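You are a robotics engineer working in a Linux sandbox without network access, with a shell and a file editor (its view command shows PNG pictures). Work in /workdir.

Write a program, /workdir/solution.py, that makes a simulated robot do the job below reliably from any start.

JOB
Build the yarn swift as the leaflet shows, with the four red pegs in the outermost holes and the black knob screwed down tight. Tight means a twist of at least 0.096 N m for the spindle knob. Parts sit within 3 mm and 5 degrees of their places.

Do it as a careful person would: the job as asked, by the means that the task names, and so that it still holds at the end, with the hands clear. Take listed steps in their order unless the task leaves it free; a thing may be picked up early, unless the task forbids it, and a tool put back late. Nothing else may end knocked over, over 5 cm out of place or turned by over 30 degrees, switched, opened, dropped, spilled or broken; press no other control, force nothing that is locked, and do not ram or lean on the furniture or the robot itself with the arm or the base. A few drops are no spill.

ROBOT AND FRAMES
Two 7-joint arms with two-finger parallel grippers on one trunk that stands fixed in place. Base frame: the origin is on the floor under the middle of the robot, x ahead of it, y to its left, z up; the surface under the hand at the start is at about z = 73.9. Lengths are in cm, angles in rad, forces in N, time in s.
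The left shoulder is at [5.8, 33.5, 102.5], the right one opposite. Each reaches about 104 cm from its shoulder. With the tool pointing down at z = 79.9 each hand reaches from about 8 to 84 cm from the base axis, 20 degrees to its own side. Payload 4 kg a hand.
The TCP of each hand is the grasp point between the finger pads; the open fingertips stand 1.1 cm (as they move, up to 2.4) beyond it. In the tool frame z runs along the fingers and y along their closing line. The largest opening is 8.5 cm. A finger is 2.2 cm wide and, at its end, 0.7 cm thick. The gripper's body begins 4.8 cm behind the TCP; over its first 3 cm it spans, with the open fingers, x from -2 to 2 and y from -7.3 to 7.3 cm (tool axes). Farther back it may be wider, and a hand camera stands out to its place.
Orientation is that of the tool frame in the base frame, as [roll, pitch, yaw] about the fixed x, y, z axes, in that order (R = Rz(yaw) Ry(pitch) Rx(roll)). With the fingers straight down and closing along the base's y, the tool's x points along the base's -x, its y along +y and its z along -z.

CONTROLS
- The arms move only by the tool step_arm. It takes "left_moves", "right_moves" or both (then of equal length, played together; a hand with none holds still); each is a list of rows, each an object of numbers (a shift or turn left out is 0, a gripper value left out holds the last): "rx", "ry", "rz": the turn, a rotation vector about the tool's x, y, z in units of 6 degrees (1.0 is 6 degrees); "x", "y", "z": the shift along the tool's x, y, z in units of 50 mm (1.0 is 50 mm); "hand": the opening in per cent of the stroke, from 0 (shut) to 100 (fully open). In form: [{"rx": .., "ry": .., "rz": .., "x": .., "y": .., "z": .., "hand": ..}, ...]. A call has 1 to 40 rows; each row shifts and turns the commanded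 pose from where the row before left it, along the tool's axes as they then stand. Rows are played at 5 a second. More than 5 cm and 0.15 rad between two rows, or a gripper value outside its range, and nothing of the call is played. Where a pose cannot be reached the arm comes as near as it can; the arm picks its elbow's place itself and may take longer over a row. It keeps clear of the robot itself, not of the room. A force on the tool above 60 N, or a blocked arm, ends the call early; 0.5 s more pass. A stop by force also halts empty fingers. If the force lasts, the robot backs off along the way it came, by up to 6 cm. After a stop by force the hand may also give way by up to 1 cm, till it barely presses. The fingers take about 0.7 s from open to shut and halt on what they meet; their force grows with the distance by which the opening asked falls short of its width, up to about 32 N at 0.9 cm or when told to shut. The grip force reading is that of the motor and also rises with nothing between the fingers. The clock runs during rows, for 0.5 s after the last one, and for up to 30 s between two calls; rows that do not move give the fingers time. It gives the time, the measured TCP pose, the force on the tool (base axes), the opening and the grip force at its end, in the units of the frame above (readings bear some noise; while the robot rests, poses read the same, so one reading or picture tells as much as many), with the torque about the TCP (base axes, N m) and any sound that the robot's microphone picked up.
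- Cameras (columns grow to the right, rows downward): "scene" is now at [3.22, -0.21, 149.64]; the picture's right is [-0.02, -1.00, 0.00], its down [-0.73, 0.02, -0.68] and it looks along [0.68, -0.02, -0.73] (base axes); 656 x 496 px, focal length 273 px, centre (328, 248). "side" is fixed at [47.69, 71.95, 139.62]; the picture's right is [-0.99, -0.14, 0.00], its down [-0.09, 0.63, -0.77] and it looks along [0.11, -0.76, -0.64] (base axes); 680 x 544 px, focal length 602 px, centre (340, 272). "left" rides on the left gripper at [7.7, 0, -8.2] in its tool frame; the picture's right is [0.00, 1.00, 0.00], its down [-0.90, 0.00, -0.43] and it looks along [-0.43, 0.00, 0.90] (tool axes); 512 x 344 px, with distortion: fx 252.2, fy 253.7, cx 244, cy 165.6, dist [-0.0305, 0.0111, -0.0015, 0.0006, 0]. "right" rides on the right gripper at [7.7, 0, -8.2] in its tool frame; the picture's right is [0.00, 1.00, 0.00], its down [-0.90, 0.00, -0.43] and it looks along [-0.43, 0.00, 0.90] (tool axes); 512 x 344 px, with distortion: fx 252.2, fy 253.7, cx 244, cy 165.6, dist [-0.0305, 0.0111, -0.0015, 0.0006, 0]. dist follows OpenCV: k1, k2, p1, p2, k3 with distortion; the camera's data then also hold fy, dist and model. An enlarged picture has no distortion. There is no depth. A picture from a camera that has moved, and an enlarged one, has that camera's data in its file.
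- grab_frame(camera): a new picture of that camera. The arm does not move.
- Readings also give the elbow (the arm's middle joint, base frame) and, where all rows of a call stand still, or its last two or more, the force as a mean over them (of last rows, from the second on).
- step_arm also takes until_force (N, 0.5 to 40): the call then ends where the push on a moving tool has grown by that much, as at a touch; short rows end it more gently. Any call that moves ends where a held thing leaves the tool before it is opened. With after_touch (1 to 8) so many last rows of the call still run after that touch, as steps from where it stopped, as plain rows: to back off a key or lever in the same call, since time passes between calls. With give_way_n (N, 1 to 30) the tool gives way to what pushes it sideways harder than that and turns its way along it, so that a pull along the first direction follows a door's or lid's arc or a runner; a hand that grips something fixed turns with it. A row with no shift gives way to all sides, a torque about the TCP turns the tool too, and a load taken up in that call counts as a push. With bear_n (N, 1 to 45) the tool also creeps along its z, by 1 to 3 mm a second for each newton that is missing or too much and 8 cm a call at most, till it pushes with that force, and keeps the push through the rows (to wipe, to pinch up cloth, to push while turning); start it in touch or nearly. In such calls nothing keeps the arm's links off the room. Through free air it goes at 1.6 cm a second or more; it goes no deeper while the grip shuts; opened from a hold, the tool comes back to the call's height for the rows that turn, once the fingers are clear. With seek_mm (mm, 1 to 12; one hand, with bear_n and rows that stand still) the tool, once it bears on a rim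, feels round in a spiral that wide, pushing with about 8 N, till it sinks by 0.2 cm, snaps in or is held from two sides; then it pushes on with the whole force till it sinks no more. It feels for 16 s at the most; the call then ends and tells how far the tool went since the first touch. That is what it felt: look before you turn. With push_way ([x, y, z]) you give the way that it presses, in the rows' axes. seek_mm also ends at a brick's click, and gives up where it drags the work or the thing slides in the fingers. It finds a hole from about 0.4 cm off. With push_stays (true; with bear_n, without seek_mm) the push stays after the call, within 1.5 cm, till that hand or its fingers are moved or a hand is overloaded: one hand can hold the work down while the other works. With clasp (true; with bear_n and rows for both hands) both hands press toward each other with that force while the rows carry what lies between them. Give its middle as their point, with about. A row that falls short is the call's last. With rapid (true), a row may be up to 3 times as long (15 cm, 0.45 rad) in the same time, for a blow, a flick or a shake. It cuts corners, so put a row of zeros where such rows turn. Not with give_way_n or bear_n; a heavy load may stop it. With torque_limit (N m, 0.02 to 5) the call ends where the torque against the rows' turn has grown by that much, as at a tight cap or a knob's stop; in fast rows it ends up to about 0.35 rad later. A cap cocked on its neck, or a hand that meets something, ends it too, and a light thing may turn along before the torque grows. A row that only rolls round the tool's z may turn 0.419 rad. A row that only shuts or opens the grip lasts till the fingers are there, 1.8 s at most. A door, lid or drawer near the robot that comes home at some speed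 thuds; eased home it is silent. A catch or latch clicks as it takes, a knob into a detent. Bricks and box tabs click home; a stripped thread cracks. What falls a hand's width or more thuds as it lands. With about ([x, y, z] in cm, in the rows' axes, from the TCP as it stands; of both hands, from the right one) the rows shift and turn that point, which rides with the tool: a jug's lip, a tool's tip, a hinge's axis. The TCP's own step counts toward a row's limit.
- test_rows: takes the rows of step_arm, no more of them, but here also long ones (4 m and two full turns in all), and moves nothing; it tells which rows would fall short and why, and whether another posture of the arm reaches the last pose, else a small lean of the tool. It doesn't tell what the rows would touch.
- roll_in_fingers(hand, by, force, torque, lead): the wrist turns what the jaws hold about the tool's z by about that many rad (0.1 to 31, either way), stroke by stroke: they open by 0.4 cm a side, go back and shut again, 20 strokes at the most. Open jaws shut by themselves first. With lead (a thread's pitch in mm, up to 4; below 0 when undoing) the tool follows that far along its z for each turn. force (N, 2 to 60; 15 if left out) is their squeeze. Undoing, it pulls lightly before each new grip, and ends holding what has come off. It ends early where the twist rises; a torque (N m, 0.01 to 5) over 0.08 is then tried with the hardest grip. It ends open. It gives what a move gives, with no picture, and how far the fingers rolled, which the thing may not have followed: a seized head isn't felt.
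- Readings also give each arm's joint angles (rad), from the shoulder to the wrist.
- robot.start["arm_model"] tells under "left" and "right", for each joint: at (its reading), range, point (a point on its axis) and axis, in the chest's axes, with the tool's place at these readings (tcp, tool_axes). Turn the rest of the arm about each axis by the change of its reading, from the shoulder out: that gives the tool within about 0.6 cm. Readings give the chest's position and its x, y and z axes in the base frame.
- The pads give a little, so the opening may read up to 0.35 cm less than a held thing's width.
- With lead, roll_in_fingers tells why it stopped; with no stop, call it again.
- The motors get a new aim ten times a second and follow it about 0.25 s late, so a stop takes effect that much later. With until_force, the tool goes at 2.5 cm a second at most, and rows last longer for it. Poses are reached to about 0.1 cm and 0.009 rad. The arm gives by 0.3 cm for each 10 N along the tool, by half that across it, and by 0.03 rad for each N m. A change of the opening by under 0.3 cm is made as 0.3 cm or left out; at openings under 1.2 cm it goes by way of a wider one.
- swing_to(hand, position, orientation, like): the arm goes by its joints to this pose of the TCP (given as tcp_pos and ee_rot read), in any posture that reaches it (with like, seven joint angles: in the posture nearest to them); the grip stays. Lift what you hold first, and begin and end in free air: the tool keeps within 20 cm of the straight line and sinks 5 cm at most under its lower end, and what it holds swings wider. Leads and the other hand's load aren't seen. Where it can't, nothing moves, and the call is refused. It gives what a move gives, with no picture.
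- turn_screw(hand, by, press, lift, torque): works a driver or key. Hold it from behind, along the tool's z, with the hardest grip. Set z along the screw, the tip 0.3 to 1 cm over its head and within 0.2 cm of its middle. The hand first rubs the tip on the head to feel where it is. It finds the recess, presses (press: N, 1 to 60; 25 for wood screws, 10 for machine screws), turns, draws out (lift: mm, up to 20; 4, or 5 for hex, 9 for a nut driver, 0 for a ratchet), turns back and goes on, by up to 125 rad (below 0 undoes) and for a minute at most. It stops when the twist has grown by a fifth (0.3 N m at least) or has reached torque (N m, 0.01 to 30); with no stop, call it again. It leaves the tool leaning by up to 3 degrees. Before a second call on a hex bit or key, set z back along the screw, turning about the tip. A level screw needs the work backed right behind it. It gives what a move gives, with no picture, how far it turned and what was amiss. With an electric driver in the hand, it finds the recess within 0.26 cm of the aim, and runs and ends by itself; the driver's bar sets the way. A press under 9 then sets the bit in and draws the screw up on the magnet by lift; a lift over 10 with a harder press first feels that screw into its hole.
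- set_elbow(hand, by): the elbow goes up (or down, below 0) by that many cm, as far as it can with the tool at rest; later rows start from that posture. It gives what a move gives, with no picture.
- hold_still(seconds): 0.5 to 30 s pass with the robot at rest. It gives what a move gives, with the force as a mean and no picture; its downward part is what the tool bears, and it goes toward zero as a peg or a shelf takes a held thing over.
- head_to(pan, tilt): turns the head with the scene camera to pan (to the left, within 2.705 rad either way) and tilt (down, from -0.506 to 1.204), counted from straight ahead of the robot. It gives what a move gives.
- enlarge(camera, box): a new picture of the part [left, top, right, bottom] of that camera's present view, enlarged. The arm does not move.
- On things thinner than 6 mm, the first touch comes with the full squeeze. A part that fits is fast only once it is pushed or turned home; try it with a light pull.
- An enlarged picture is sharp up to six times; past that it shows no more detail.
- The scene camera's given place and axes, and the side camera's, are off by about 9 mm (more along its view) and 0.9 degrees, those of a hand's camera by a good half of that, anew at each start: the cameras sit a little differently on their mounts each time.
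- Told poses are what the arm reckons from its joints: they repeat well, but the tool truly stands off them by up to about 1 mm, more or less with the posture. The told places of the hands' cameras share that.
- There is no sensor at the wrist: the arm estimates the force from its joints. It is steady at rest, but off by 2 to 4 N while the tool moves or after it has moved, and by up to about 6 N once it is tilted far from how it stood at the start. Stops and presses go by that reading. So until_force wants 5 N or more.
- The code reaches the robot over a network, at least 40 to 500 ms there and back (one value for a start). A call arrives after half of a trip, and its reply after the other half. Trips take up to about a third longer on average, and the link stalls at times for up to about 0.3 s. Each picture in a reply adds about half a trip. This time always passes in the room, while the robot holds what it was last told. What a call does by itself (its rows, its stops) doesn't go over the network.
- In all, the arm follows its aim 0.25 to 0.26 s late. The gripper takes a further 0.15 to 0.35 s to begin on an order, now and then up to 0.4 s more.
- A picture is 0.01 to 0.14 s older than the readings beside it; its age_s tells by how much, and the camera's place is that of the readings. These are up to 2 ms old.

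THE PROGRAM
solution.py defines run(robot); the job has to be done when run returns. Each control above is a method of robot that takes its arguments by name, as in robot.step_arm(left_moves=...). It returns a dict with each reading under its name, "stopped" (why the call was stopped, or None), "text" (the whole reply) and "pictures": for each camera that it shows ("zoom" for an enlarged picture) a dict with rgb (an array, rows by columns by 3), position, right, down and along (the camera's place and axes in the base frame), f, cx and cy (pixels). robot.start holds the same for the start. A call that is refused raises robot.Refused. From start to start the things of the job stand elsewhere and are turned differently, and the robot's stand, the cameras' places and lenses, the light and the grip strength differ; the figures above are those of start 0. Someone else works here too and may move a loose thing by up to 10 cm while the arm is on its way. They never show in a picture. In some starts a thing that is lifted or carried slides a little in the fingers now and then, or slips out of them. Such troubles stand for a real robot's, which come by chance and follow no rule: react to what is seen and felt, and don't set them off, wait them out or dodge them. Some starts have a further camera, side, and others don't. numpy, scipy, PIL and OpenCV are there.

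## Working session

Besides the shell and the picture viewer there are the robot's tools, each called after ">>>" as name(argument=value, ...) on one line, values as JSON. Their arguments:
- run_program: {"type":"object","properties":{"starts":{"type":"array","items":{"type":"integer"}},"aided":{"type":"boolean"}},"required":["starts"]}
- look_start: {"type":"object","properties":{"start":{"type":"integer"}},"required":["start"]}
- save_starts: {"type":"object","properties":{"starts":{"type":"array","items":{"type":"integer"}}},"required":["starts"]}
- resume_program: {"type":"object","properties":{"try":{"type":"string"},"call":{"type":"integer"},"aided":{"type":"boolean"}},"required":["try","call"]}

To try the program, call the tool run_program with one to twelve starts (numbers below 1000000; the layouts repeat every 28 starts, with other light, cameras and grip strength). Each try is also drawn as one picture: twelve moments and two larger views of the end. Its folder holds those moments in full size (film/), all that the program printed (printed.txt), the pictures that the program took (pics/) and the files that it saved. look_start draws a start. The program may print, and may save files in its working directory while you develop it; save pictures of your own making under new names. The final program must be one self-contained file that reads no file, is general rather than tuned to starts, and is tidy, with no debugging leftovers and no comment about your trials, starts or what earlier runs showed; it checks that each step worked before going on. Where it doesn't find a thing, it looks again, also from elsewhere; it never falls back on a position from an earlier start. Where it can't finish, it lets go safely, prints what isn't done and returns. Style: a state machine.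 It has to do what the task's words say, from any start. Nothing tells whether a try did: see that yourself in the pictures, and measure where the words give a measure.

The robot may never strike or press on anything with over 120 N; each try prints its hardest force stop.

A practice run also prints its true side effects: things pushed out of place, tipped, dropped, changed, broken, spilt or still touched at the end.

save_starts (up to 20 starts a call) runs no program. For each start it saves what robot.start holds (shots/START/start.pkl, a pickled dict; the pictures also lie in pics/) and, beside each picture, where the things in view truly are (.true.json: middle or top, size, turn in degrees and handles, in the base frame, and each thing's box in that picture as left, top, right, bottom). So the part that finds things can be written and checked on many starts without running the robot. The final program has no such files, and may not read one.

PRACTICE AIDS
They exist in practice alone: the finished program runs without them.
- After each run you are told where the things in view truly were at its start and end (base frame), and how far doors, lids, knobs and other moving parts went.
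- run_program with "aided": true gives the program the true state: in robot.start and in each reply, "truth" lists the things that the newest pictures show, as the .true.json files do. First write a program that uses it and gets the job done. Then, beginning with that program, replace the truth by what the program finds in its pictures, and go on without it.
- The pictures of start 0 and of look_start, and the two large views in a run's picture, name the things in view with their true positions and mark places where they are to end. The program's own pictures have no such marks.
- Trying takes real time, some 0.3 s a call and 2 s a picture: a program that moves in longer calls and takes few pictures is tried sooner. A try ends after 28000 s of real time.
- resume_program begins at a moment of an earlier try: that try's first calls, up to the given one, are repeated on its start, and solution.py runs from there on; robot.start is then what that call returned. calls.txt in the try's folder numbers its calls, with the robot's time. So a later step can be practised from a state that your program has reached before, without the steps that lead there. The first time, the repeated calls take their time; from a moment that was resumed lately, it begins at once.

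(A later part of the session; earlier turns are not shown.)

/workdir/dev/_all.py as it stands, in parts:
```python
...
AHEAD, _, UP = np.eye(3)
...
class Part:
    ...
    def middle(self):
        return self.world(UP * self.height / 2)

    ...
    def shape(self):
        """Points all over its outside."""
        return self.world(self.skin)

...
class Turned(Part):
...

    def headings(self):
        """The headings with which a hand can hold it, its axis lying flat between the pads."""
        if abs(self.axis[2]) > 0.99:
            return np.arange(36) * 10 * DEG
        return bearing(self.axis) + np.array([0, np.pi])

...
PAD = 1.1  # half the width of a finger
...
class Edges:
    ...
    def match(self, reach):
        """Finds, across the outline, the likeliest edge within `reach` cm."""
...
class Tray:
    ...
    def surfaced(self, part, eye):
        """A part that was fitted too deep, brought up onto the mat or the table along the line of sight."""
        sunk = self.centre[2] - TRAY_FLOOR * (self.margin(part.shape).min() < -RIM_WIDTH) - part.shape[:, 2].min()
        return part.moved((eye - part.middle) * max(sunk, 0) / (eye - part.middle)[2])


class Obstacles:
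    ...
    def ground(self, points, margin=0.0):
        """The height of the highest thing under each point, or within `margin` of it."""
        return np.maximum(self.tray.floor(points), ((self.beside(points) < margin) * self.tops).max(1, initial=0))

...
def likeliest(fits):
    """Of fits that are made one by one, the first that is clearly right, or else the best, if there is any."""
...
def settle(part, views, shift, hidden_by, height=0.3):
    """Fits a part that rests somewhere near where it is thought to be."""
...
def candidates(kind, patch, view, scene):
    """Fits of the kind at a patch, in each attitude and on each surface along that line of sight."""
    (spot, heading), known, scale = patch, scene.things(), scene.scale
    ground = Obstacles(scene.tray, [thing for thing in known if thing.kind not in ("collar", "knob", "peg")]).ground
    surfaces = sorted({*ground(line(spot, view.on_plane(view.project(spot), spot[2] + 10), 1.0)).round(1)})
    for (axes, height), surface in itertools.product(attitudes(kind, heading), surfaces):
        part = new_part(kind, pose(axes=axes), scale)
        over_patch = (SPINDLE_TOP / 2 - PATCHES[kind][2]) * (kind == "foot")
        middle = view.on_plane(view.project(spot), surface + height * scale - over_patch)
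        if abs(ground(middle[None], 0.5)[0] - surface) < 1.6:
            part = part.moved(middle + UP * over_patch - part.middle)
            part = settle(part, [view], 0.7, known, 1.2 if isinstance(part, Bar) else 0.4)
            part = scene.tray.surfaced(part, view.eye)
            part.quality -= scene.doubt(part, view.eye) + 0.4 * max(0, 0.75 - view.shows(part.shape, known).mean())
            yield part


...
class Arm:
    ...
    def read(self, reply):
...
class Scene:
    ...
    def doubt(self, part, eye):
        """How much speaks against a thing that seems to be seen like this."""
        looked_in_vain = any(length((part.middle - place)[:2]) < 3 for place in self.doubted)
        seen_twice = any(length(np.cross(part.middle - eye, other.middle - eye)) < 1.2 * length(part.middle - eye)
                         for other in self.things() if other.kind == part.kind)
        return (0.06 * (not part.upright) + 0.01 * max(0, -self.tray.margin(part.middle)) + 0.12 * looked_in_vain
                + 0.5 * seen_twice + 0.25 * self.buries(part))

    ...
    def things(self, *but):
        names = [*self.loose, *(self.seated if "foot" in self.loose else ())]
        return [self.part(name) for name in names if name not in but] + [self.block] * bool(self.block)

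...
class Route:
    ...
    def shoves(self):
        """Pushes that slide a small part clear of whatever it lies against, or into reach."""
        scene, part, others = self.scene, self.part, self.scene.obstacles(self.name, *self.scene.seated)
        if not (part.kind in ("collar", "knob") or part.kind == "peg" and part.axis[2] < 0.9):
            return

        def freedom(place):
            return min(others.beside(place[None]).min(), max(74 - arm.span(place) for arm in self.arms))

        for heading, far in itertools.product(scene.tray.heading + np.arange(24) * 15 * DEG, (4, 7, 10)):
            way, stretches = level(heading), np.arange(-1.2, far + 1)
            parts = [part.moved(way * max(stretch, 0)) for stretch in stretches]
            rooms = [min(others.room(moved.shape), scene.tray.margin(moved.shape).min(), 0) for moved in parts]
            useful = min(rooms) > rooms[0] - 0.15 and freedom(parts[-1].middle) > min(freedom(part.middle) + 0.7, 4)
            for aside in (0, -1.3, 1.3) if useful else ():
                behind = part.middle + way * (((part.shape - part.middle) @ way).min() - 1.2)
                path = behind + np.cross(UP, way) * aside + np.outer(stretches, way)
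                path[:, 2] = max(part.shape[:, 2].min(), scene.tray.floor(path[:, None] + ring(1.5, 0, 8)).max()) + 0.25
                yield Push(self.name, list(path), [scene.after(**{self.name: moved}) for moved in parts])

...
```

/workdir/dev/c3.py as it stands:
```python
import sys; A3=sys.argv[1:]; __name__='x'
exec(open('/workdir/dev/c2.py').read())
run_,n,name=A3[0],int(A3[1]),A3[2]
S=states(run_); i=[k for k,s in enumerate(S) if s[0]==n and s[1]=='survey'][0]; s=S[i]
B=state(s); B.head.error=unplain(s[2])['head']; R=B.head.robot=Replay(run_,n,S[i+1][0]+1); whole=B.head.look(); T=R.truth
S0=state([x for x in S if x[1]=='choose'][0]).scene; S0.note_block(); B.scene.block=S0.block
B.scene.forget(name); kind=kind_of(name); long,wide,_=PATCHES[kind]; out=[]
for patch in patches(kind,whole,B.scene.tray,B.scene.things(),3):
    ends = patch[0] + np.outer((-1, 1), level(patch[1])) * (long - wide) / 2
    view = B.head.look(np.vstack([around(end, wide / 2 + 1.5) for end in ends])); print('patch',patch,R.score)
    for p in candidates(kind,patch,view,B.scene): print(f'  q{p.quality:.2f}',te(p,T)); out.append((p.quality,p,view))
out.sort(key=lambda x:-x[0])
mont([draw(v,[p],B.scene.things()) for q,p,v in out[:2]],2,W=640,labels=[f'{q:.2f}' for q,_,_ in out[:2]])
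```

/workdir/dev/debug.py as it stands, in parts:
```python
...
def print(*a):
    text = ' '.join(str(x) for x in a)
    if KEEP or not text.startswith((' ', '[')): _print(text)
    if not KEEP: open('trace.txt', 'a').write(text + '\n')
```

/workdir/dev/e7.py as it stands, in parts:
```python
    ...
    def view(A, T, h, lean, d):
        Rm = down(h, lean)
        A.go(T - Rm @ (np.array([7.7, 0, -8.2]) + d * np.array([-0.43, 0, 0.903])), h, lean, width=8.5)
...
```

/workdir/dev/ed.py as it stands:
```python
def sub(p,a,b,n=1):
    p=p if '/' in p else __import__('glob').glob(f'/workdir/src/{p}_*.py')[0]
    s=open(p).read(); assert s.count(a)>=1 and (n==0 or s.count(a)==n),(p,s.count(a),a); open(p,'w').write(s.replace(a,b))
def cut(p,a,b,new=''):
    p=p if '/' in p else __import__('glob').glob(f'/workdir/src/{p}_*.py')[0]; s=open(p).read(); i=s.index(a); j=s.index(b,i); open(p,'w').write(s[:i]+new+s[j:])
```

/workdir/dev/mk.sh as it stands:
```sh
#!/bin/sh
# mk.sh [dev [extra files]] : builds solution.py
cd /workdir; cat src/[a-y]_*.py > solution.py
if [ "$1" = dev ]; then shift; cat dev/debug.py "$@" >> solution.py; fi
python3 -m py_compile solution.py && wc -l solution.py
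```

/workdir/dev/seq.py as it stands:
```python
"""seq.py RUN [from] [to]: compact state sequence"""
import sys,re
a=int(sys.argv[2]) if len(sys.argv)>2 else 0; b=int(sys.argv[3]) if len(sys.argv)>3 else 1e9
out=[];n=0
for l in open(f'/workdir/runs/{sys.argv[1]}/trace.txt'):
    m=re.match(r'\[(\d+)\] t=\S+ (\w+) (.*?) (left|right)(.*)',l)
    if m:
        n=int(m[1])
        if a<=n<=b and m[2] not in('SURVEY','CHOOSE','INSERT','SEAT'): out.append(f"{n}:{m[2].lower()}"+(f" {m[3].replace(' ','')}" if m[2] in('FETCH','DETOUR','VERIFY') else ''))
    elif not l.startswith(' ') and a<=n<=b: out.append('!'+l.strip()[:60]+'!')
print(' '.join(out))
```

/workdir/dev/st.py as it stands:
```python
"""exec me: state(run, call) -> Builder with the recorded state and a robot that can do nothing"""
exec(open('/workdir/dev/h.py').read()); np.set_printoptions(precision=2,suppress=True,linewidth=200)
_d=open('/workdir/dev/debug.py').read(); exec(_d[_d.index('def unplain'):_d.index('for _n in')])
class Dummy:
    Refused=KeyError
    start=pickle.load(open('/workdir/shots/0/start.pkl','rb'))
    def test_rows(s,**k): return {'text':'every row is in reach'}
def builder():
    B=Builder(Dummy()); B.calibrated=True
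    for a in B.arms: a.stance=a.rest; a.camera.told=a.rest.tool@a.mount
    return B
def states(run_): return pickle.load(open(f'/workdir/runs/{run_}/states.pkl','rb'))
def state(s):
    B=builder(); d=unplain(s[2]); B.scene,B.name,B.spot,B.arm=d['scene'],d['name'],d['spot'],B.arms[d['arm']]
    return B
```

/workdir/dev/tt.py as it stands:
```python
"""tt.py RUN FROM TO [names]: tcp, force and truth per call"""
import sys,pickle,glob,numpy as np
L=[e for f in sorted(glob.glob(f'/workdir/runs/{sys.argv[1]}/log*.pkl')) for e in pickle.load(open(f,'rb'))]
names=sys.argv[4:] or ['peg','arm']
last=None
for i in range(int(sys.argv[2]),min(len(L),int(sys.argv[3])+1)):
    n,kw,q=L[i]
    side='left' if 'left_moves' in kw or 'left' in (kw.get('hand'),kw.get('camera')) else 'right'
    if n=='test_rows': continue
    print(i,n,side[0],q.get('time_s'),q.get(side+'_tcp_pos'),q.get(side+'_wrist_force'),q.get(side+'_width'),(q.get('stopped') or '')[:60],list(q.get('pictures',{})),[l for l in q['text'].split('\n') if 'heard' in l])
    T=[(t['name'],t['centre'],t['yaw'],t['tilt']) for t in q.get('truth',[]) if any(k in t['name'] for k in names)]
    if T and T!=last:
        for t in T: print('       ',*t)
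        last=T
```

```bash
cd /workdir && grep -n "SURVEY" runs/042_start213/trace.txt | sed -n '34,42p'; N=$(grep "SURVEY" runs/042_start213/trace.txt | sed 's/\[\([0-9]*\)\].*/\1/' | awk '$1>2241' | head -1); echo $N; python3 dev/c3.py 042_start213 $N "peg 4" | cut -c1-150 | head -24; cat src/j_watch.py
```

```text
682:[2207] t=2465.2 SURVEY peg 4 left
708:[2242] t=2503.1 SURVEY peg 4 left
722:[2278] t=2547.1 SURVEY peg 4 left
733:[2304] t=2573.4 SURVEY peg 4 left
752:[2330] t=2603.3 SURVEY peg 4 right
775:[2372] t=2653.5 SURVEY peg 4 right
799:[2405] t=2690.8 SURVEY peg 4 right
828:[2460] t=2755.9 SURVEY peg 4 left
840:[2489] t=2788.5 SURVEY peg 4 left
2242
patch (array([63.99, 28.01, 75.01]), np.float64(0.0)) 0.5202664833274228
  q0.38 (array([-4.02,  0.48,  3.65]), 90, np.float64(0.0))


# ---------------------------------------------------------------- watching a part go in

CLEAR_TILT = 2 * DEG  # no camera misjudges a peg's tilt by this much


class Watcher:
    """The free hand's camera, standing to one side, where it sees how high the arm's load is over its seat."""

    def __init__(self, camera, arm, scene, name):
        self.camera, self.arm, self.seat, self.bias = camera, arm, SEATS[name], np.zeros(3)
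        self.base, self.others = scene.part(self.seat.base), scene.things(name, self.seat.base)
        self.on_base = seen_from(self.base.pose, scene.on_seat(name).pose)
        views = [self.look(self.base.shape), self.look(around(self.mouth, 4))]
        tilt = np.array([1, 2, 1.5] if isinstance(self.base, Bar) else [0.3, 0.3, 0]) * DEG
        self.base = sure(fit(self.base, views, [0.4] * 3, tilt, self.base.pose[:3, :3],
                             hidden_by=[arm.held if arm.load else scene.on_seat(name)]))
        self.outward = self.base.pose[:3, 0] * self.seat.place[0] * self.base.scale
        self.level = self.mouth[2] - self.outward[2] * (self.outward[2] > 0.12)  # a peg may tip the other end up

    @property
    def mouth(self):
        return self.seat.mouth(self.base)

    @property
    def axis(self):
        """The way that the seat points: up, or a little inward on the raised end of a bar."""
        return UP + self.outward * min(self.pressed + 0.1, 0) / HOLE_PLACES[-1] ** 2

    @property
    def aside(self):
        """The level way from the load's lower end to the seat's axis."""
        return (self.mouth - self.axis * max(self.entered, 0) - self.arm.held.place) * (1, 1, 0)

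    @property
    def entered(self):
        return self.mouth[2] - self.arm.held.place[2]

    @property
    def pressed(self):
        """How far the mouth lies under its height on a level base."""
        return self.level + self.bias[2] - self.mouth[2]

    def look(self, points):
        view = self.camera.look(points - self.bias)
        view.told = pose(self.bias) @ view.told
        view.hidden_by = view.hidden_by + self.arm.camera.hidden_by + self.others
        return view

    def agree_on(self, base):
        """From now on sees the seat just where another camera has measured it."""
        shift = self.seat.mouth(base) - self.mouth
        self.base, self.bias = self.base.moved(shift), self.bias + shift

    def follow(self):
        """Measures a base that may tip anew, and the load as far as it is in sight."""
        arm, base = self.arm, self.base
        own_eye, view, held = arm.camera.look().eye, self.look(around(self.mouth + 2 * UP, 3.5)), arm.held
        if isinstance(base, Bar):
            self.base = sure(likeliest(fit(base, [view], [0.03] * 3, np.array([0.3, 0.7, 0.2]) * play * DEG,
                                           base.pose[:3, :3], hidden_by=[held], tries=play) for play in (1, 3)))
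        own_sight = tool_axes(arm.stance.heading, -tipping(own_eye - held.middle, arm.stance.heading))
        free = self.entered < 0.5
        tilt = np.array([0.3, 3, 0.3]) * DEG * (held.kind != "peg" or self.entered < -0.2)
        seen = fit(held, [view], (0.12, 0.02, 0.3 if free else 0.01), tilt, own_sight, hidden_by=[self.base],
                   tries=int(free))
        if seen.quality > SURE:
            arm.note_load(seen, arm.FINEST_TILT if arm.tilt_error is None else CLEAR_TILT)

    def height_of(self, part):
        """How far over its seat a part that was let go is seen to stand; infinite if it is not there."""
        goal = part.at(self.base.pose @ self.on_base)
        tilt = np.array([1, 1, 1.5]) * DEG * isinstance(part, Bar) + np.array([1, 1, 0]) * DEG * (part.kind == "peg")
        seen = fit(goal, [self.look(goal.close_up)], (0.08, 0.08, 0.5), tilt, about=goal.place,
                   hidden_by=[self.base.moved(-0.35 * UP)])
        miss = seen.place - goal.place
        return miss[2] if seen.quality > seen.likely and length(miss[:2]) < 0.4 else np.inf
```

View /workdir/dev/m.png

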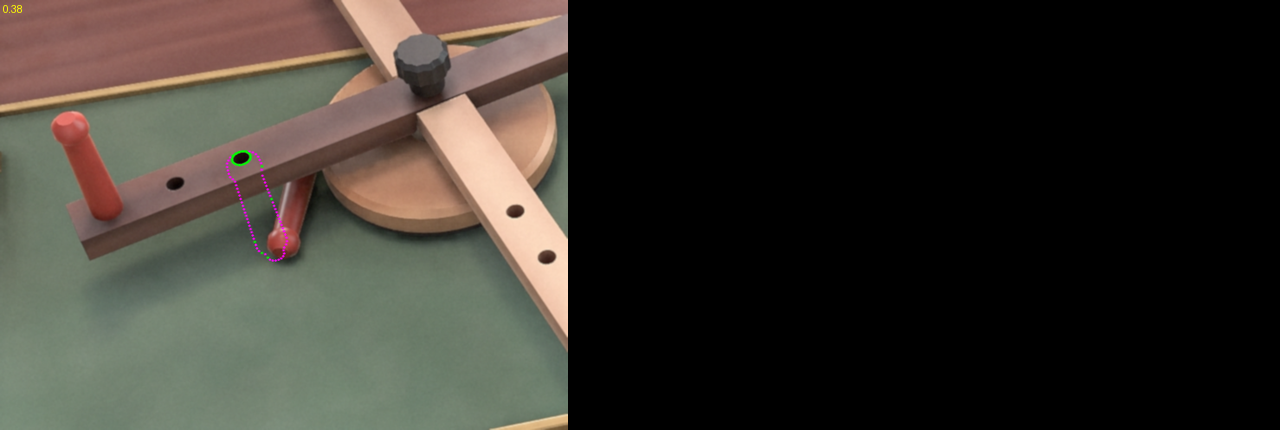

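```bash
cd /workdir && python3 - <<'E'
exec(open('/workdir/dev/ed.py').read())
sub('e','''        if abs(ground(middle[None], 0.5)[0] - surface) < 1.6:
''','''        if surface < ground(middle[None], 0.5)[0] + 1.6:
''')
sub('e','''            part = scene.tray.surfaced(part, view.eye)
''','''            if 0.45 < part.quality < part.clear:
                part = likeliest([part, settle(part, [view], 0.4, known, 0.7 if isinstance(part, Bar) else 0.2)])
            part = scene.tray.surfaced(part, view.eye)
''')
cut('i','''            for aside in (0, -1.3, 1.3) if useful else ():''','''                path[:, 2] = max(''','''            across = np.cross(UP, way)
            for aside in (0, -1.3, 1.3) if useful else ():
                met = part.shape[abs((part.shape - part.middle) @ across - aside) < PAD + 0.4] - part.middle
                path = part.middle + across * aside + np.outer(stretches + (met @ way).min() - 1.2, way)
''')
E
python3 dev/c3.py 042_start213 2242 "peg 4" | cut -c1-150 | head -24; python3 dev/c3.py 042_start203 231 dark | cut -c1-150 | head -24
```

```text
patch (array([63.99, 28.01, 75.01]), np.float64(0.0)) 0.5202664833274228
  q0.38 (array([-4.02,  0.48,  3.65]), 90, np.float64(0.0))
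  q0.29 (array([-0.99, -0.19,  0.1 ]), 90, np.float64(91.9))
  q0.66 (array([-0.15, -0.08,  0.19]), 90, np.float64(91.0))
patch (array([ 62.78, -10.31,  76.51]), np.float64(0.5333333333333334)) 0.9797896812356227
  q0.49 (array([ 1.24, -1.03, -2.9 ]), 12, np.float64(2.8))
  q0.16 (array([ 1.74, -2.01, -4.07]), 12, np.float64(83.3))
  q0.04 (array([ 1.11, -1.33, -3.08]), 12, np.float64(9.5))
  q0.04 (array([-0.44, -2.3 , -2.74]), 12, np.float64(155.1))
  q0.26 (array([ 1.61, -2.37, -3.61]), 12, np.float64(65.2))
  q0.02 (array([ 1.6 , -1.87, -2.85]), 12, np.float64(57.4))
  q0.50 (array([ 0.09, -0.78, -1.4 ]), 12, np.float64(1.2))
  q0.84 (array([ 0.01,  0.05, -0.01]), 12, np.float64(12.4))
  q0.25 (array([-0.98, -1.22, -2.14]), 12, np.float64(77.4))
  q0.48 (array([ 0.24, -0.04, -1.49]), 12, np.float64(77.8))
patch (array([ 37.98, -17.53,  76.51]), np.float64(1.4095238095238096)) 0.985574264890676
  q0.19 (array([-22.38,  -8.43,  -4.13]), 12, np.float64(177.2))
  q0.33 (array([-22.66,  -9.68,  -3.36]), 12, np.float64(87.1))
  q0.38 (array([-22.39,  -9.45,  -3.96]), 12, np.float64(149.8))
  q0.25 (array([-21.7 ,  -5.7 ,  -4.16]), 12, np.float64(155.1))
  q0.57 (array([-22.48,  -9.55,  -3.72]), 12, np.float64(65.6))
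  q0.21 (array([-23.3 ,  -9.31,  -3.77]), 12, np.float64(114.0))
  q0.09 (array([-25.49,  -7.81,  -1.55]), 12, np.float64(173.9))
  q0.30 (array([-23.4 ,  -9.15,  -2.49]), 12, np.float64(172.7))
  q0.28 (array([-23.58,  -9.08,  -1.5 ]), 12, np.float64(87.8))
  q0.41 (array([-23.47,  -9.11,  -1.65]), 12, np.float64(86.5))
patch (array([65.48, -1.89, 76.51]), np.float64(2.1333333333333337)) 0.9861229921110161
  q-0.32 (array([ 4.99,  6.18, -4.24]), 12, np.float64(0.9))
```

```bash
cd /workdir && R=$(ls runs | grep "^04[012]_"); A=$(echo "$R" | awk 'NR%2'); B=$(echo "$R" | awk 'NR%2==0'); (timeout 3000 python3 dev/c2.py $A > /tmp/a.txt 2>&1 & sleep 3; timeout 3000 python3 dev/c2.py $B > /tmp/b.txt 2>&1; wait); wc -l /tmp/a.txt /tmp/b.txt
```

```text
  527 /tmp/a.txt
  551 /tmp/b.txt
 1078 total
```

```bash
cd /workdir && cat > dev/c2sum.py <<'E'
import re,sys,numpy as np,collections
n=collections.Counter()
for f in sys.argv[1:]:
    for l in open(f):
        if not l.startswith(' '): head=' '.join(l.split()[:2]); 
        if 'cross:' in l or 'Trace' in l or 'Error' in l: print(l.strip()[:150])
        m=re.match(r'\s+(.*): q([\d.]+) \(array\(\[(.*?)\]\), (\d+), np.float64\((.*?)\)\).*pic([\d.]+)',l)
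        if m:
            e=np.array(m[3].split(','),float); n[m[1][:3]]+=1
            if np.linalg.norm(e)>.7 or abs(int(m[4])-float(m[5]))>10 and 'collar' not in l: print(head,l.strip())
        elif 'NONE' in l and '213' not in head and '203' not in head: print(head,l.strip())
print(n)
E
python3 dev/c2sum.py /tmp/a.txt /tmp/b.txt; tail -2 /tmp/a.txt /tmp/b.txt | cut -c1-150
```

```text
040_start37 184 pale: q0.93 (array([-0.46, -0.22,  0.48]), 0, np.float64(1.4)) 0.7s pic0.82
041_start178 781 peg 3: NONE 0.2s pic0.77
041_start181 1808 peg 4: q0.71 (array([-0.77, -0.5 ,  0.69]), 90, np.float64(87.1)) 1.2s pic0.44
042_start196 1072 peg 3: q0.59 (array([ 2.78,  0.44, -2.73]), 147, np.float64(85.5)) 1.6s pic0.74
042_start213 576 peg 2: q0.62 (array([ 0.73,  0.43, -0.88]), 107, np.float64(92.4)) 1.3s pic0.30
041_start171 55 peg 1: q0.79 (array([ 0.59,  0.31, -0.22]), 0, np.float64(0.0)) 0.3s pic0.76
041_start182 440 peg 1: q0.74 (array([ 0.68,  0.32, -0.33]), 92, np.float64(96.5)) 0.6s pic1.00
041_start182 1201 peg 1: q0.67 (array([-0.61, -0.51,  0.04]), 90, np.float64(91.0)) 1.4s pic0.03
041_start182 1217 peg 3: NONE 1.3s pic0.74
041_start182 1247 peg 1: NONE 1.0s pic1.00
042_start203 231 dark: q0.98 (array([ 3.39,  6.02, -0.52]), 12, np.float64(0.1)) 11.8s pic0.99
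042_start203 264 dark: q0.83 (array([ 3.37,  6.14, -0.59]), 12, np.float64(1.4)) 14.6s pic0.98
042_start203 286 dark: q0.87 (array([ 3.05,  6.04, -0.14]), 12, np.float64(1.0)) 15.3s pic0.99
042_start203 328 dark: q0.86 (array([ 3.04,  6.04, -0.13]), 12, np.float64(1.0)) 14.9s pic0.99
042_start203 498 dark: q0.88 (array([ 2.98,  6.04, -0.06]), 12, np.float64(1.2)) 14.2s pic0.99
042_start203 530 dark: q0.87 (array([ 3.28,  6.05, -0.41]), 12, np.float64(0.6)) 14.0s pic0.99
042_start203 568 dark: q0.86 (array([2.77, 6.03, 0.2 ]), 12, np.float64(1.6)) 13.8s pic0.99
042_start203 1167 peg 3: q0.71 (array([-0.49,  0.23,  0.56]), 90, np.float64(91.9)) 2.6s pic1.00
042_start203 1210 peg 4: q0.56 (array([-3.02,  0.78,  0.37]), 90, np.float64(87.4)) 1.5s pic1.00
042_start203 1515 peg 4: q0.58 (array([-3.03,  0.81,  0.39]), 90, np.float64(87.4)) 1.3s pic1.00
Counter({'peg': 207, 'col': 50, 'kno': 47, 'foo': 38, 'dar': 18, 'pal': 9})tail: option used in invalid context -- 2
```

```bash
cd /workdir && python3 - <<'E'
exec(open('/workdir/dev/ed.py').read())
sub('h','''                         for other in self.things() if other.kind == part.kind)
''','''                         for other in self.things() if part.resembles(other))
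''')
sub('b','''    def headings(self):
        """The headings with which''','''    def resembles(self, other):
        return other.kind == self.kind

    def headings(self):
        """The headings with which''')
sub('b','''    def headings(self):
        return self.heading + np.array([0, np.pi])
''','''    def resembles(self, other):
        return isinstance(other, Bar) and abs(np.sin(other.heading - self.heading)) < 0.2

    def headings(self):
        return self.heading + np.array([0, np.pi])
''')
E
timeout 400 python3 dev/c2.py 042_start203 231 264 286 | cut -c1-150; for s in 196 200 209 215; do python3 dev/seq.py 042_start$s 0 3000 | cut -c1-2300; echo; done
```

```text
042_start203 231 tray 0.14 0.14 cross (array([ 0.12,  0.03, -0.02]), 0, np.float64(0.0))
    dark: q0.84 (array([ 0.01,  0.05, -0.01]), 12, np.float64(12.4)) 15.1s pic0.99
042_start203 264 tray 0.14 0.14 cross (array([ 0.12,  0.03, -0.02]), 0, np.float64(0.0))
    dark: q0.83 (array([-0.01,  0.06,  0.02]), 12, np.float64(12.3)) 13.7s pic0.98
042_start203 286 tray 0.12 0.14 cross (array([ 0.12,  0.03, -0.02]), 0, np.float64(0.0))
    dark: q0.84 (array([ 0.02,  0.05, -0.03]), 12, np.float64(12.4)) 14.0s pic0.99
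0:calibrate 73:fetch foot 81:set_down 109:fetch collar 116:line_up !INJECTED DROP collar at [ 60.82 -17.41  85.46] call 121! !line_up: the collar is not in the hand! 121:recover 139:fetch collar !fetch: the collar is not in the hand! 146:recover 164:fetch collar 172:line_up 219:verify collar 239:fetch pale 248:line_up !INJECTED DROP pale at [50.48 15.77 86.75] call 252! !line_up: the pale is not in the hand! 252:recover 269:fetch pale 281:line_up 322:verify pale 341:fetch dark 350:line_up 393:verify dark 411:fetch knob 419:line_up !INJECTED DROP knob at [59.78 -9.9  86.55] call 424! !line_up: the knob is not in the hand! 424:recover 438:detour knob 449:fetch knob 457:set_down 484:fetch knob 496:line_up !line_up: the foot is not seen clearly! 512:recover 516:set_down 541:fetch knob 549:line_up 592:verify knob 608:tighten 639:fetch peg1 655:line_up 728:verify peg1 745:fetch peg2 761:line_up 818:line_up 874:line_up 935:line_up 977:line_up 1031:verify peg2 1048:fetch peg3 1064:line_up !INJECTED DROP peg at [68.22  9.71 89.22] call 1069! !line_up: the peg is not in the hand! 1069:recover 1086:fetch peg3 1102:line_up 1165:verify peg3 1183:detour peg4 1191:push 1245:detour peg4 1253:push 1305:detour peg4 1313:push 1333:detour peg4 1344:fetch peg4 1352:set_down !INJECTED DROP peg at [65.8   3.38 84.26] call 1357! !set_down: the peg is not in the hand! 1357:recover 1372:detour peg4 1380:push 1476:detour peg4 1484:push 1504:fetch peg4 1512:line_up !line_up: the pale is not seen clearly! 1530:recover 1534:set_down 1557:fetch peg4 1568:line_up 1643:verify peg4 !The yarn swift is built.!

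0:calibrate 65:fetch foot 73:set_down 102:fetch collar 109:line_up 154:verify collar 174:fetch pale 183:line_up 231:verify pale 250:fetch dark 258:line_up 302:verify dark 320:fetch knob 328:line_up !INJECTED DROP knob at [55.21 -9.24 86.62] call 333! !line_up: the knob is not in the hand! 333:recover 348:detour knob 359:fetch knob 367:set_down 393:fetch knob 400:line_up !line_up: the foot is not seen clearly! 414:recover 418:set_down 446:fetch knob 454:line_up 498:verify knob 514:tighten 546:fetch peg1 560:line_up 605:line_up 669:verify peg1 686:fetch peg2 701:line_up !INJECTED DROP peg at [51.96  8.05 86.85] call 706! !line_up: the peg is not in the hand! 706:recover 721:fetch peg2 736:line_up 785:line_up 848:verify peg2 865:fetch peg3 880:line_up 937:verify peg3 954:detour peg4 963:fetch peg4 971:line_up !line_up: the hand cannot set the peg 4 down! 971:recover 972:set_down 999:fetch peg4 1007:line_up 1065:verify peg4 !The yarn swift is built.!

0:calibrate 62:fetch foot 70:set_down 98:fetch collar 106:line_up !INJECTED DROP collar at [76.22 -9.85 81.22] call 110! !line_up: the collar is not in the hand! 110:recover 128:fetch collar 135:line_up 179:verify collar 199:fetch pale 206:line_up 249:verify pale 268:fetch dark 276:line_up !INJECTED DROP dark at [65.33 11.95 86.36] call 281! !line_up: the dark is not in the hand! 281:recover 298:fetch dark 306:line_up 353:verify dark 370:detour knob 381:fetch knob 389:set_down 413:fetch knob 420:line_up !line_up: the foot is not seen clearly! 436:recover 440:set_down 465:fetch knob 473:line_up 516:verify knob 532:tighten 561:fetch peg1 571:line_up !INJECTED DROP peg at [75.93 46.38 89.37] call 576! !line_up: the peg is not in the hand! 576:recover 591:fetch peg1 601:line_up 667:verify peg1 684:fetch peg2 695:line_up 768:verify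 peg2 785:fetch peg3 796:line_up 856:verify peg3 873:detour peg4 881:push 907:detour peg4 918:fetch peg4 925:set_down 952:fetch peg4 960:line_up 1016:line_up 1083:verify peg4 !The yarn swift is built.!

0:calibrate 62:fetch foot 70:set_down 98:fetch collar !fetch: the collar is not in the hand! 106:recover 124:fetch collar 131:line_up !INJECTED DROP collar at [ 79.84 -13.98  82.27] call 135! !line_up: the collar is not in the hand! 135:recover 153:fetch collar 161:line_up 205:verify collar 225:fetch pale 234:line_up 278:verify pale 297:fetch dark 306:line_up 355:verify dark 373:fetch knob 380:line_up 423:verify knob 439:tighten 469:fetch peg1 480:line_up !INJECTED DROP peg at [67.03 42.01 90.24] call 485! !line_up: the peg is not in the hand! 485:recover !survey: not found: peg 1! 510:recover 529:fetch peg1 539:line_up 606:verify peg1 623:fetch peg2 633:line_up !INJECTED DROP peg at [60.48 33.42 87.52] call 638! !line_up: the peg is not in the hand! 638:recover 653:fetch peg2 664:line_up 728:verify peg2 744:detour peg3 752:push 772:detour peg3 780:push 799:fetch peg3 807:line_up 871:verify peg3 887:detour peg4 898:fetch peg4 906:set_down !INJECTED DROP peg at [71.15 33.1  80.92] call 911! !set_down: the peg is not in the hand! 911:recover 926:detour peg4 937:fetch peg4 945:set_down 971:fetch peg4 979:line_up !line_up: the hand cannot set the peg 4 down! 979:recover 980:set_down 1005:fetch peg4 1013:line_up 1087:verify peg4 !The yarn swift is built.!
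```

```bash
cd /workdir; awk -F'[][]' '$2>=413 && $2<=436' runs/042_start209/trace.txt | cut -c1-170; awk -F'[][]' '$2>=400 && $2<=414' runs/042_start200/trace.txt | cut -c1-170; awk -F'[][]' '$2>=761 && $2<=875' runs/042_start196/trace.txt | cut -c1-170
```

```text
[413] t=585.6 FETCH knob right
   [418] #162 sight l knob q0.85 moved [-0.06  0.03 -0.07] err [0.02 0.14 0.07] tilt 90.4/90
[420] t=604.7 LINE_UP knob left
   [426] test_rows: right hand would fall short: row 5, 6, 7, 8 (row 5: the arm would meet the other arm; short by 1.1 cm and 0.052 rad; no clear post
   [427] test_rows: right hand would fall short: row 7, 8 (row 7: the arm would meet the other arm; short by 0.8 cm and 0.035 rad; no clear posture re
   [433] #163 __init__ r foot q0.89 moved [ 0.08  0.12 -0.12] err [ 0.07  0.17 -0.12] tilt 0.1/0
   [435] #164 sight_load l knob q0.84 moved [ 0.03  0.04 -0.09] err [0.05 0.06 0.04] tilt 0.5/1
   [436] #165 measure l foot q0.00 moved [0. 0. 0.] err [ 0.07  0.17 -0.12] tilt 0.1/0
[436] t=626.9 RECOVER knob left
[400] t=490.5 LINE_UP knob right
   [411] #163 __init__ l foot q0.77 moved [-0.04 -0.2  -0.16] err [-0.14 -0.14 -0.08] tilt 0.2/0
   [413] #164 sight_load r knob q0.84 moved [ 0.05  0.04 -0.16] err [-0.15  0.04 -0.13] tilt 0.1/1
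   [414] #165 measure r foot q0.00 moved [0. 0. 0.] err [-0.14 -0.14 -0.08] tilt 0.2/0
[414] t=509.6 RECOVER knob right
   placing [79.61 15.17 83.89] h-26 l-15
   [761] #308 sight_load l peg q0.87 moved [-0.1   0.03 -0.18] err [-0.15 -0.05  0.14] tilt 0.5/0
[761] t=1104.5 LINE_UP peg 2 left
   [770] #309 __init__ r dark q0.91 moved [ 0.01  0.04 -0.16] err [ 0.06  0.12 -0.01] tilt 3.6/4 dyaw -0.6
   [772] #310 sight_load l peg q0.86 moved [-0.02  0.09 -0.12] err [-0.03  0.04  0.16] tilt 0.8/1
   [773] #311 measure l dark q0.95 moved [-0.16 -0.13  0.35] err [-0.1  -0.01  0.34] tilt 3.6/4 dyaw 0.1
   [776] #313 way [ 0.05  0.05 -1.4 ] tcpz 87.77 pressed -1.18 tip [0.3 0.1] q[0.94 0.76]
   [779] #315 way [-0.05 -0.03 -0.23] tcpz 86.67 pressed -1.18 tip [-0.4  0.2] q[0.94 0.9 ]
   [782] #317 way [ 0.   -0.04 -0.25] tcpz 86.69 pressed -1.18 tip [-1.9 -2.7] q[0.91 0.88]
   [785] #319 way [-0.04  0.1  -0.28] tcpz 86.71 pressed -1.18 tip [-1.8 -1.9] q[0.92 0.88]
   [788] #321 way [ 0.01  0.03 -0.27] tcpz 86.71 pressed -1.18 tip [-1.8 -2. ] q[0.93 0.87]
[788] t=1133.7 INSERT peg 2 left
   [791] #323 way [ 0.06 -0.   -0.18] tcpz 86.60 pressed -1.18 tip [-1.8 -1.9] q[0.94 0.78]
   [794] #325 way [ 0.05  0.02 -0.05] tcpz 86.50 pressed -1.18 tip [-1.8 -1.9] q[0.92 0.84]
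   [797] #327 way [ 0.12 -0.06 -0.1 ] tcpz 86.40 pressed -1.03 tip [-1.8 -2. ] q[0.94 0.86]
   [800] #329 way [ 0.1  -0.03 -0.01] tcpz 86.31 pressed -1.01 tip [-1.8 -1.9] q[0.91 0.86]
   [803] #331 way [ 0.08 -0.05  0.01] tcpz 86.15 pressed -0.89 tip [-1.9 -2. ] q[0.95 0.91]
   [806] #333 way [ 0.1  -0.07 -0.01] tcpz 86.05 pressed -0.79 tip [-1.8 -2. ] q[0.94 0.89]
   [809] #335 way [ 0.07 -0.06 -0.2 ] tcpz 86.25 pressed -0.79 tip [-1.8 -2. ] q[0.95 0.89]
   [812] #337 way [ 0.05 -0.05 -0.39] tcpz 86.45 pressed -0.79 tip [-1.8 -2. ] q[0.95 0.91]
   [815] #339 way [ 0.07 -0.06 -0.64] tcpz 86.66 pressed -0.79 tip [-1.8 -2. ] q[0.95 0.86]
   [818] #341 way [ 0.06 -0.05 -0.8 ] tcpz 86.84 pressed -0.79 tip [-1.8 -1.9] q[0.95 0.85]
[818] t=1154.7 LINE_UP peg 2 left
   [826] #342 __init__ r dark q0.91 moved [ 0.02  0.06 -0.19] err [ 0.07  0.15 -0.03] tilt 2.5/3 dyaw -0.4
   [828] #343 sight_load l peg q0.87 moved [ 0.01  0.01 -0.05] err [-0.1   0.13  0.21] tilt 0.9/1
   [829] #344 measure l dark q0.97 moved [-0.18 -0.12  0.35] err [-0.11  0.03  0.32] tilt 2.5/3 dyaw 0.2
   [832] #346 way [-0.02  0.03 -1.28] tcpz 87.33 pressed -0.81 tip [0.1 0.2] q[0.94 0.8 ]
   [835] #348 way [ 0.01  0.03 -0.36] tcpz 86.43 pressed -0.81 tip [0.1 0.2] q[0.94 0.95]
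   [838] #350 way [-0.02 -0.03 -0.33] tcpz 86.39 pressed -0.81 tip [-1.5 -1.9] q[0.94 0.92]
   [841] #352 way [ 0.01  0.   -0.33] tcpz 86.39 pressed -0.81 tip [-1.  -1.6] q[0.94 0.88]
[841] t=1174.2 INSERT peg 2 left
   [844] #354 way [ 0.03 -0.02 -0.23] tcpz 86.28 pressed -0.81 tip [-1.1 -1.5] q[0.93 0.88]
   [847] #356 way [ 0.05 -0.02 -0.13] tcpz 86.17 pressed -0.80 tip [-1.  -1.6] q[0.93 0.88]
   [850] #358 way [ 0.04  0.   -0.02] tcpz 86.09 pressed -0.80 tip [-1.1 -1.6] q[0.94 0.88]
   [853] #360 way [ 0.06 -0.03  0.05] tcpz 85.98 pressed -0.78 tip [-1.  -1.6] q[0.94 0.88]
   [856] #362 way [ 0.04 -0.01  0.06] tcpz 85.87 pressed -0.67 tip [-1.  -1.6] q[0.94 0.88]
   [859] #364 way [0.05 0.   0.06] tcpz 85.77 pressed -0.58 tip [-1.1 -1.6] q[0.94 0.85]
   [862] #366 way [0.05 0.   0.06] tcpz 85.67 pressed -0.47 tip [-1.1 -1.6] q[0.93 0.84]
   [865] #368 way [ 0.07 -0.02 -0.16] tcpz 85.85 pressed -0.47 tip [-1.1 -1.6] q[0.93 0.8 ]
   [868] #370 way [ 0.03 -0.   -0.34] tcpz 86.06 pressed -0.47 tip [-1.1 -1.6] q[0.93 0.85]
   [871] #372 way [ 0.12  0.04 -0.53] tcpz 86.26 pressed -0.47 tip [-1.1 -1.6] q[0.94 0.87]
   [874] #374 way [ 0.12  0.05 -0.75] tcpz 86.45 pressed -0.47 tip [-1.1 -1.6] q[0.94 0.84]
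[874] t=1197.2 LINE_UP peg 2 left
```

```bash
cd /workdir && cat > dev/lu.py <<'E'
import glob,re,collections,sys
C=collections.defaultdict(collections.Counter)
for f in sorted(glob.glob(f'/workdir/runs/{sys.argv[1]}/trace.txt')):
    n=0
    for l in open(f):
        m=re.match(r'\[(\d+)\] t=\S+ (\w+) (\w+( \d)?)',l)
        if not m: continue
        if m[2]=='FETCH': n=0
        if m[2]=='INSERT': n+=1
        if m[2]=='VERIFY' and n:
            C[m[3]][n]+=1
            if n>2: print(f.split('/')[-2],m[1],m[3],n)
            n=0
for k,v in C.items(): print(k,sorted(v.items()))
E
python3 dev/lu.py '04[012]_*'; awk -F'[][]' '$2>=874 && $2<=1031' runs/042_start196/trace.txt | cut -c1-170 | grep -v " way " ; python3 dev/tt.py 042_start196 853 857 peg dark | cut -c1-120
```

```text
040_start152 689 peg 2 3
041_start178 638 peg 1 3
041_start182 1443 peg 1 3
042_start196 1031 peg 2 5
collar [(1, 36)]
pale [(1, 36)]
dark [(1, 35), (2, 1)]
knob [(1, 35)]
peg 1 [(1, 33), (2, 3), (3, 2)]
peg 2 [(1, 26), (2, 8), (3, 1), (5, 1)]
peg 3 [(1, 34), (2, 1)]
peg 4 [(1, 25), (2, 4)]
[874] t=1197.2 LINE_UP peg 2 left
   [881] #375 __init__ r dark q0.91 moved [ 0.02  0.03 -0.2 ] err [ 0.07  0.12 -0.05] tilt 1.6/2 dyaw -0.4
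   [883] #376 sight_load l peg q0.89 moved [ 0.02  0.   -0.08] err [-0.09  0.1   0.08] tilt 0.5/0
   [884] #377 measure l dark q0.94 moved [-0.17 -0.11  0.34] err [-0.1   0.01  0.3 ] tilt 1.6/2 dyaw 0.2
[899] t=1217.7 INSERT peg 2 left
[935] t=1242.9 LINE_UP peg 2 left
   [941] #412 __init__ r dark q0.91 moved [ 0.03  0.03 -0.23] err [ 0.08  0.12 -0.08] tilt 0.8/1 dyaw -0.5
   [943] #413 sight_load l peg q0.88 moved [ 0.05 -0.01 -0.06] err [-0.08  0.06  0.16] tilt 0.7/1
   [944] #414 measure l dark q0.95 moved [-0.18 -0.1   0.35] err [-0.09  0.02  0.27] tilt 0.8/1 dyaw 0.3
[956] t=1260.6 INSERT peg 2 left
[977] t=1275.5 LINE_UP peg 2 left
   [983] #437 __init__ r dark q0.91 moved [ 0.03  0.03 -0.23] err [ 0.08  0.12 -0.08] tilt 0.7/1 dyaw -0.5
   [985] #438 sight_load l peg q0.87 moved [ 0.01 -0.   -0.05] err [-0.09  0.12  0.14] tilt 0.3/0
   [986] #439 measure l dark q0.96 moved [-0.18 -0.12  0.37] err [-0.1  -0.01  0.29] tilt 0.7/1 dyaw 0.3
[995] t=1291.7 INSERT peg 2 left
[1013] t=1304.2 SEAT peg 2 left
[1031] t=1321.1 VERIFY peg 2 left
853 enlarge r None None None None  ['zoom'] []
        dark swift arm [61.3, 10.1, 79.2] 15.0 3
        red swift peg [79.9, 15.2, 82.2] -96.0 3
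        red swift peg [74.5, 32.4, 79.0] -96.0 0
        red swift peg [43.1, 5.1, 85.2] -156.0 2
        red swift peg [73.9, 26.7, 79.0] -96.0 0
854 step_arm l 1184.7 [42.89, 5.21, 85.88] [-1.1, 1.2, 0.6] 1.65  [] []
        dark swift arm [61.3, 10.1, 79.2] 15.0 2
        red swift peg [79.9, 15.2, 82.3] -96.0 2
        red swift peg [74.5, 32.4, 79.0] -96.0 0
        red swift peg [43.1, 5.1, 85.1] -156.0 2
        red swift peg [73.9, 26.7, 79.0] -96.0 0
855 enlarge l None None None None  ['zoom'] []
856 enlarge r None None None None  ['zoom'] []
857 step_arm l 1186.8 [42.9, 5.22, 85.75] [-1.2, 1.0, 1.4] 1.65  [] []
        dark swift arm [61.3, 10.1, 79.2] 15.0 2
        red swift peg [79.8, 15.2, 82.4] -96.0 2
        red swift peg [74.5, 32.4, 79.0] -96.0 0
        red swift peg [43.1, 5.1, 85.0] -156.0 2
        red swift peg [73.9, 26.7, 79.0] -96.0 0
```

```bash
cd /workdir; dev/mk.sh && awk 'length>120' solution.py; python3 -m pyflakes solution.py 2>&1 | head; python3 - <<'E'
import ast,re,collections
s=open('/workdir/solution.py').read(); t=ast.parse(s); w=collections.Counter(re.findall(r'\w+',s))
for n in ast.walk(t):
    if isinstance(n,(ast.FunctionDef,ast.ClassDef)) and w[n.name]<2 and w[n.name.upper()]<1: print('unused',n.name)
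    if isinstance(n,ast.Name) and isinstance(n.ctx,ast.Store) and w[n.id]<2: print('unused',n.id)
    if isinstance(n,ast.Attribute) and isinstance(n.ctx,ast.Store) and w[n.attr]<2: print('unused',n.attr)
E
cat src/d_calib.py; (timeout 500 python3 dev/mc2.py peg 0:25 > /tmp/a.txt 2>&1 &  sleep 3; timeout 495 python3 dev/mc2.py peg 50:75 > /tmp/b.txt 2>&1; wait); cat /tmp/a.txt /tmp/b.txt
```

```text
2219 solution.py
python3.13: No module named pyflakes


# ---------------------------------------------------------------- calibration

def calibrate_hand(camera, seen, bar):
    """Sets the camera's error so that the edges seen in its views agree on the bar.

    Returns the bar with its true scale; its quality is the worst view's agreement.
    """
    found = np.concatenate([edges.found for edges in seen])

    def adjusted(change):
        camera.error = pose(change[:3], turn(change[3:6]))
        there = bar.moved(change[6:9], turn(UP * change[9]), bar.place)
        there.scale = bar.scale * (1 + change[10])
        return there

    change = np.zeros(11)
    for ease in (60, 20, 6, 2):
        def errors(trial):
            there = adjusted(trial)
            return np.concatenate([edges.errors(there) for edges in seen]) / ease, found * 0.04 * ease ** 2

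        change = solve(errors, [0.4, 0.4, 0.8] + [0.5 * DEG] * 3 + [2, 2, 2, 3 * DEG, 0.04], change)
    result = adjusted(change)
    result.quality = float(min(np.mean(abs(edges.errors(result)[edges.found]) < 4) for edges in seen))
    return result


def calibrate_head(view, sightings, bars):
    """Sets the camera's error so that the bars, as it saw them, come to lie where the hands measured them."""
    pixels = view.project(np.vstack([sighting.world(Bar.holes) for sighting in sightings]))
    holes = np.vstack([bar.world(Bar.holes * np.sign(np.cos(bar.heading - sighting.heading) * np.r_[1, 0, 0] + UP))
                       for bar, sighting in zip(bars, sightings)])

    def errors(change):
        frame = view.told @ pose(change[:3], turn(change[3:]))
        miss = (view.project(holes, frame) - pixels) * view.depth(holes)[:, None] / view.focal
        return miss.ravel() / ease, ease ** 2 * 30

    change = None
    for ease in (3, 0.3):
        change = solve(errors, [0.6, 0.6, 1.2] + [0.6 * DEG] * 3, change)
    view.camera.error = pose(change[:3], turn(change[3:]))
8 8 turn push turn stop at [68.7 -8.4] foot 9 block [  7.2 -37. ] axis [-0.  1.  0.] margin -0.1 11s
12 12 push push turn stop at [83.7 23.2] foot 16 block [  7.6 -24.8] axis [-0. -1.  0.] margin -0.1 9s
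14 14 turn push turn push turn stop LOOP at [60.  12.7] foot 8 block [ -4.6 -24.9] axis [-0.8 -0.6  0. ] margin 9.3 35s
20 0 turn push turn push turn push turn at [61.9 19.1] foot 8 block [ -8.2 -11.7] axis [ 1. -0.  0.] margin 9.0 36s
22 2 push turn push turn at [60.1  9.9] foot 8 block [-8.1 -7.6] axis [-1. -0.  0.] margin 9.6 13s
Counter({'turn stop': 5, 'push stop': 4, 'stop': 3, '': 3, 'push': 2, 'push turn': 1, 'turn push stop': 1, 'turn push': 1, 'turn push turn stop': 1, 'push push turn stop': 1, 'turn push turn push turn stop LOOP': 1, 'turn push turn push turn push turn': 1, 'push turn push turn': 1})
51 11 turn push turn push turn stop at [63.1 -7.7] foot 8 block [ -1.  -39.3] axis [-1.   0.1  0. ] margin 5.0 32s
52 12 turn push turn push turn push turn stop at [69.  33.9] foot 8 block [ -5.4 -12.3] axis [ 0.9 -0.4  0. ] margin 9.7 36s
58 18 turn turn turn turn turn turn turn turn turn LOOP at [77.5 23.7] foot 10 block [  7.6 -26.2] axis [-0. -1.  0.] margin -0.1 126s
61 1 turn push turn turn turn turn turn turn LOOP at [62.8 11.9] foot 8 block [-8.3 -9. ] axis [1.  0.3 0. ] margin 9.0 63s
62 2 push turn push turn at [53.5 -3.5] foot 8 block [-13.4 -21.3] axis [ 0.8 -0.6  0. ] margin 5.0 13s
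69 9 push push turn turn turn turn turn LOOP at [82. 24.] foot 16 block [  7.1 -22.8] axis [-0. -1.  0.] margin -0.1 76s
```

```bash
cd /workdir && dev/mk.sh && rm -rf dev/src_043 && cp -r src dev/src_043 && cp solution.py dev/solution_043.py && grep -c "DEV\|INJECT\|truth" solution.py
```

```text
2219 solution.py
0
```

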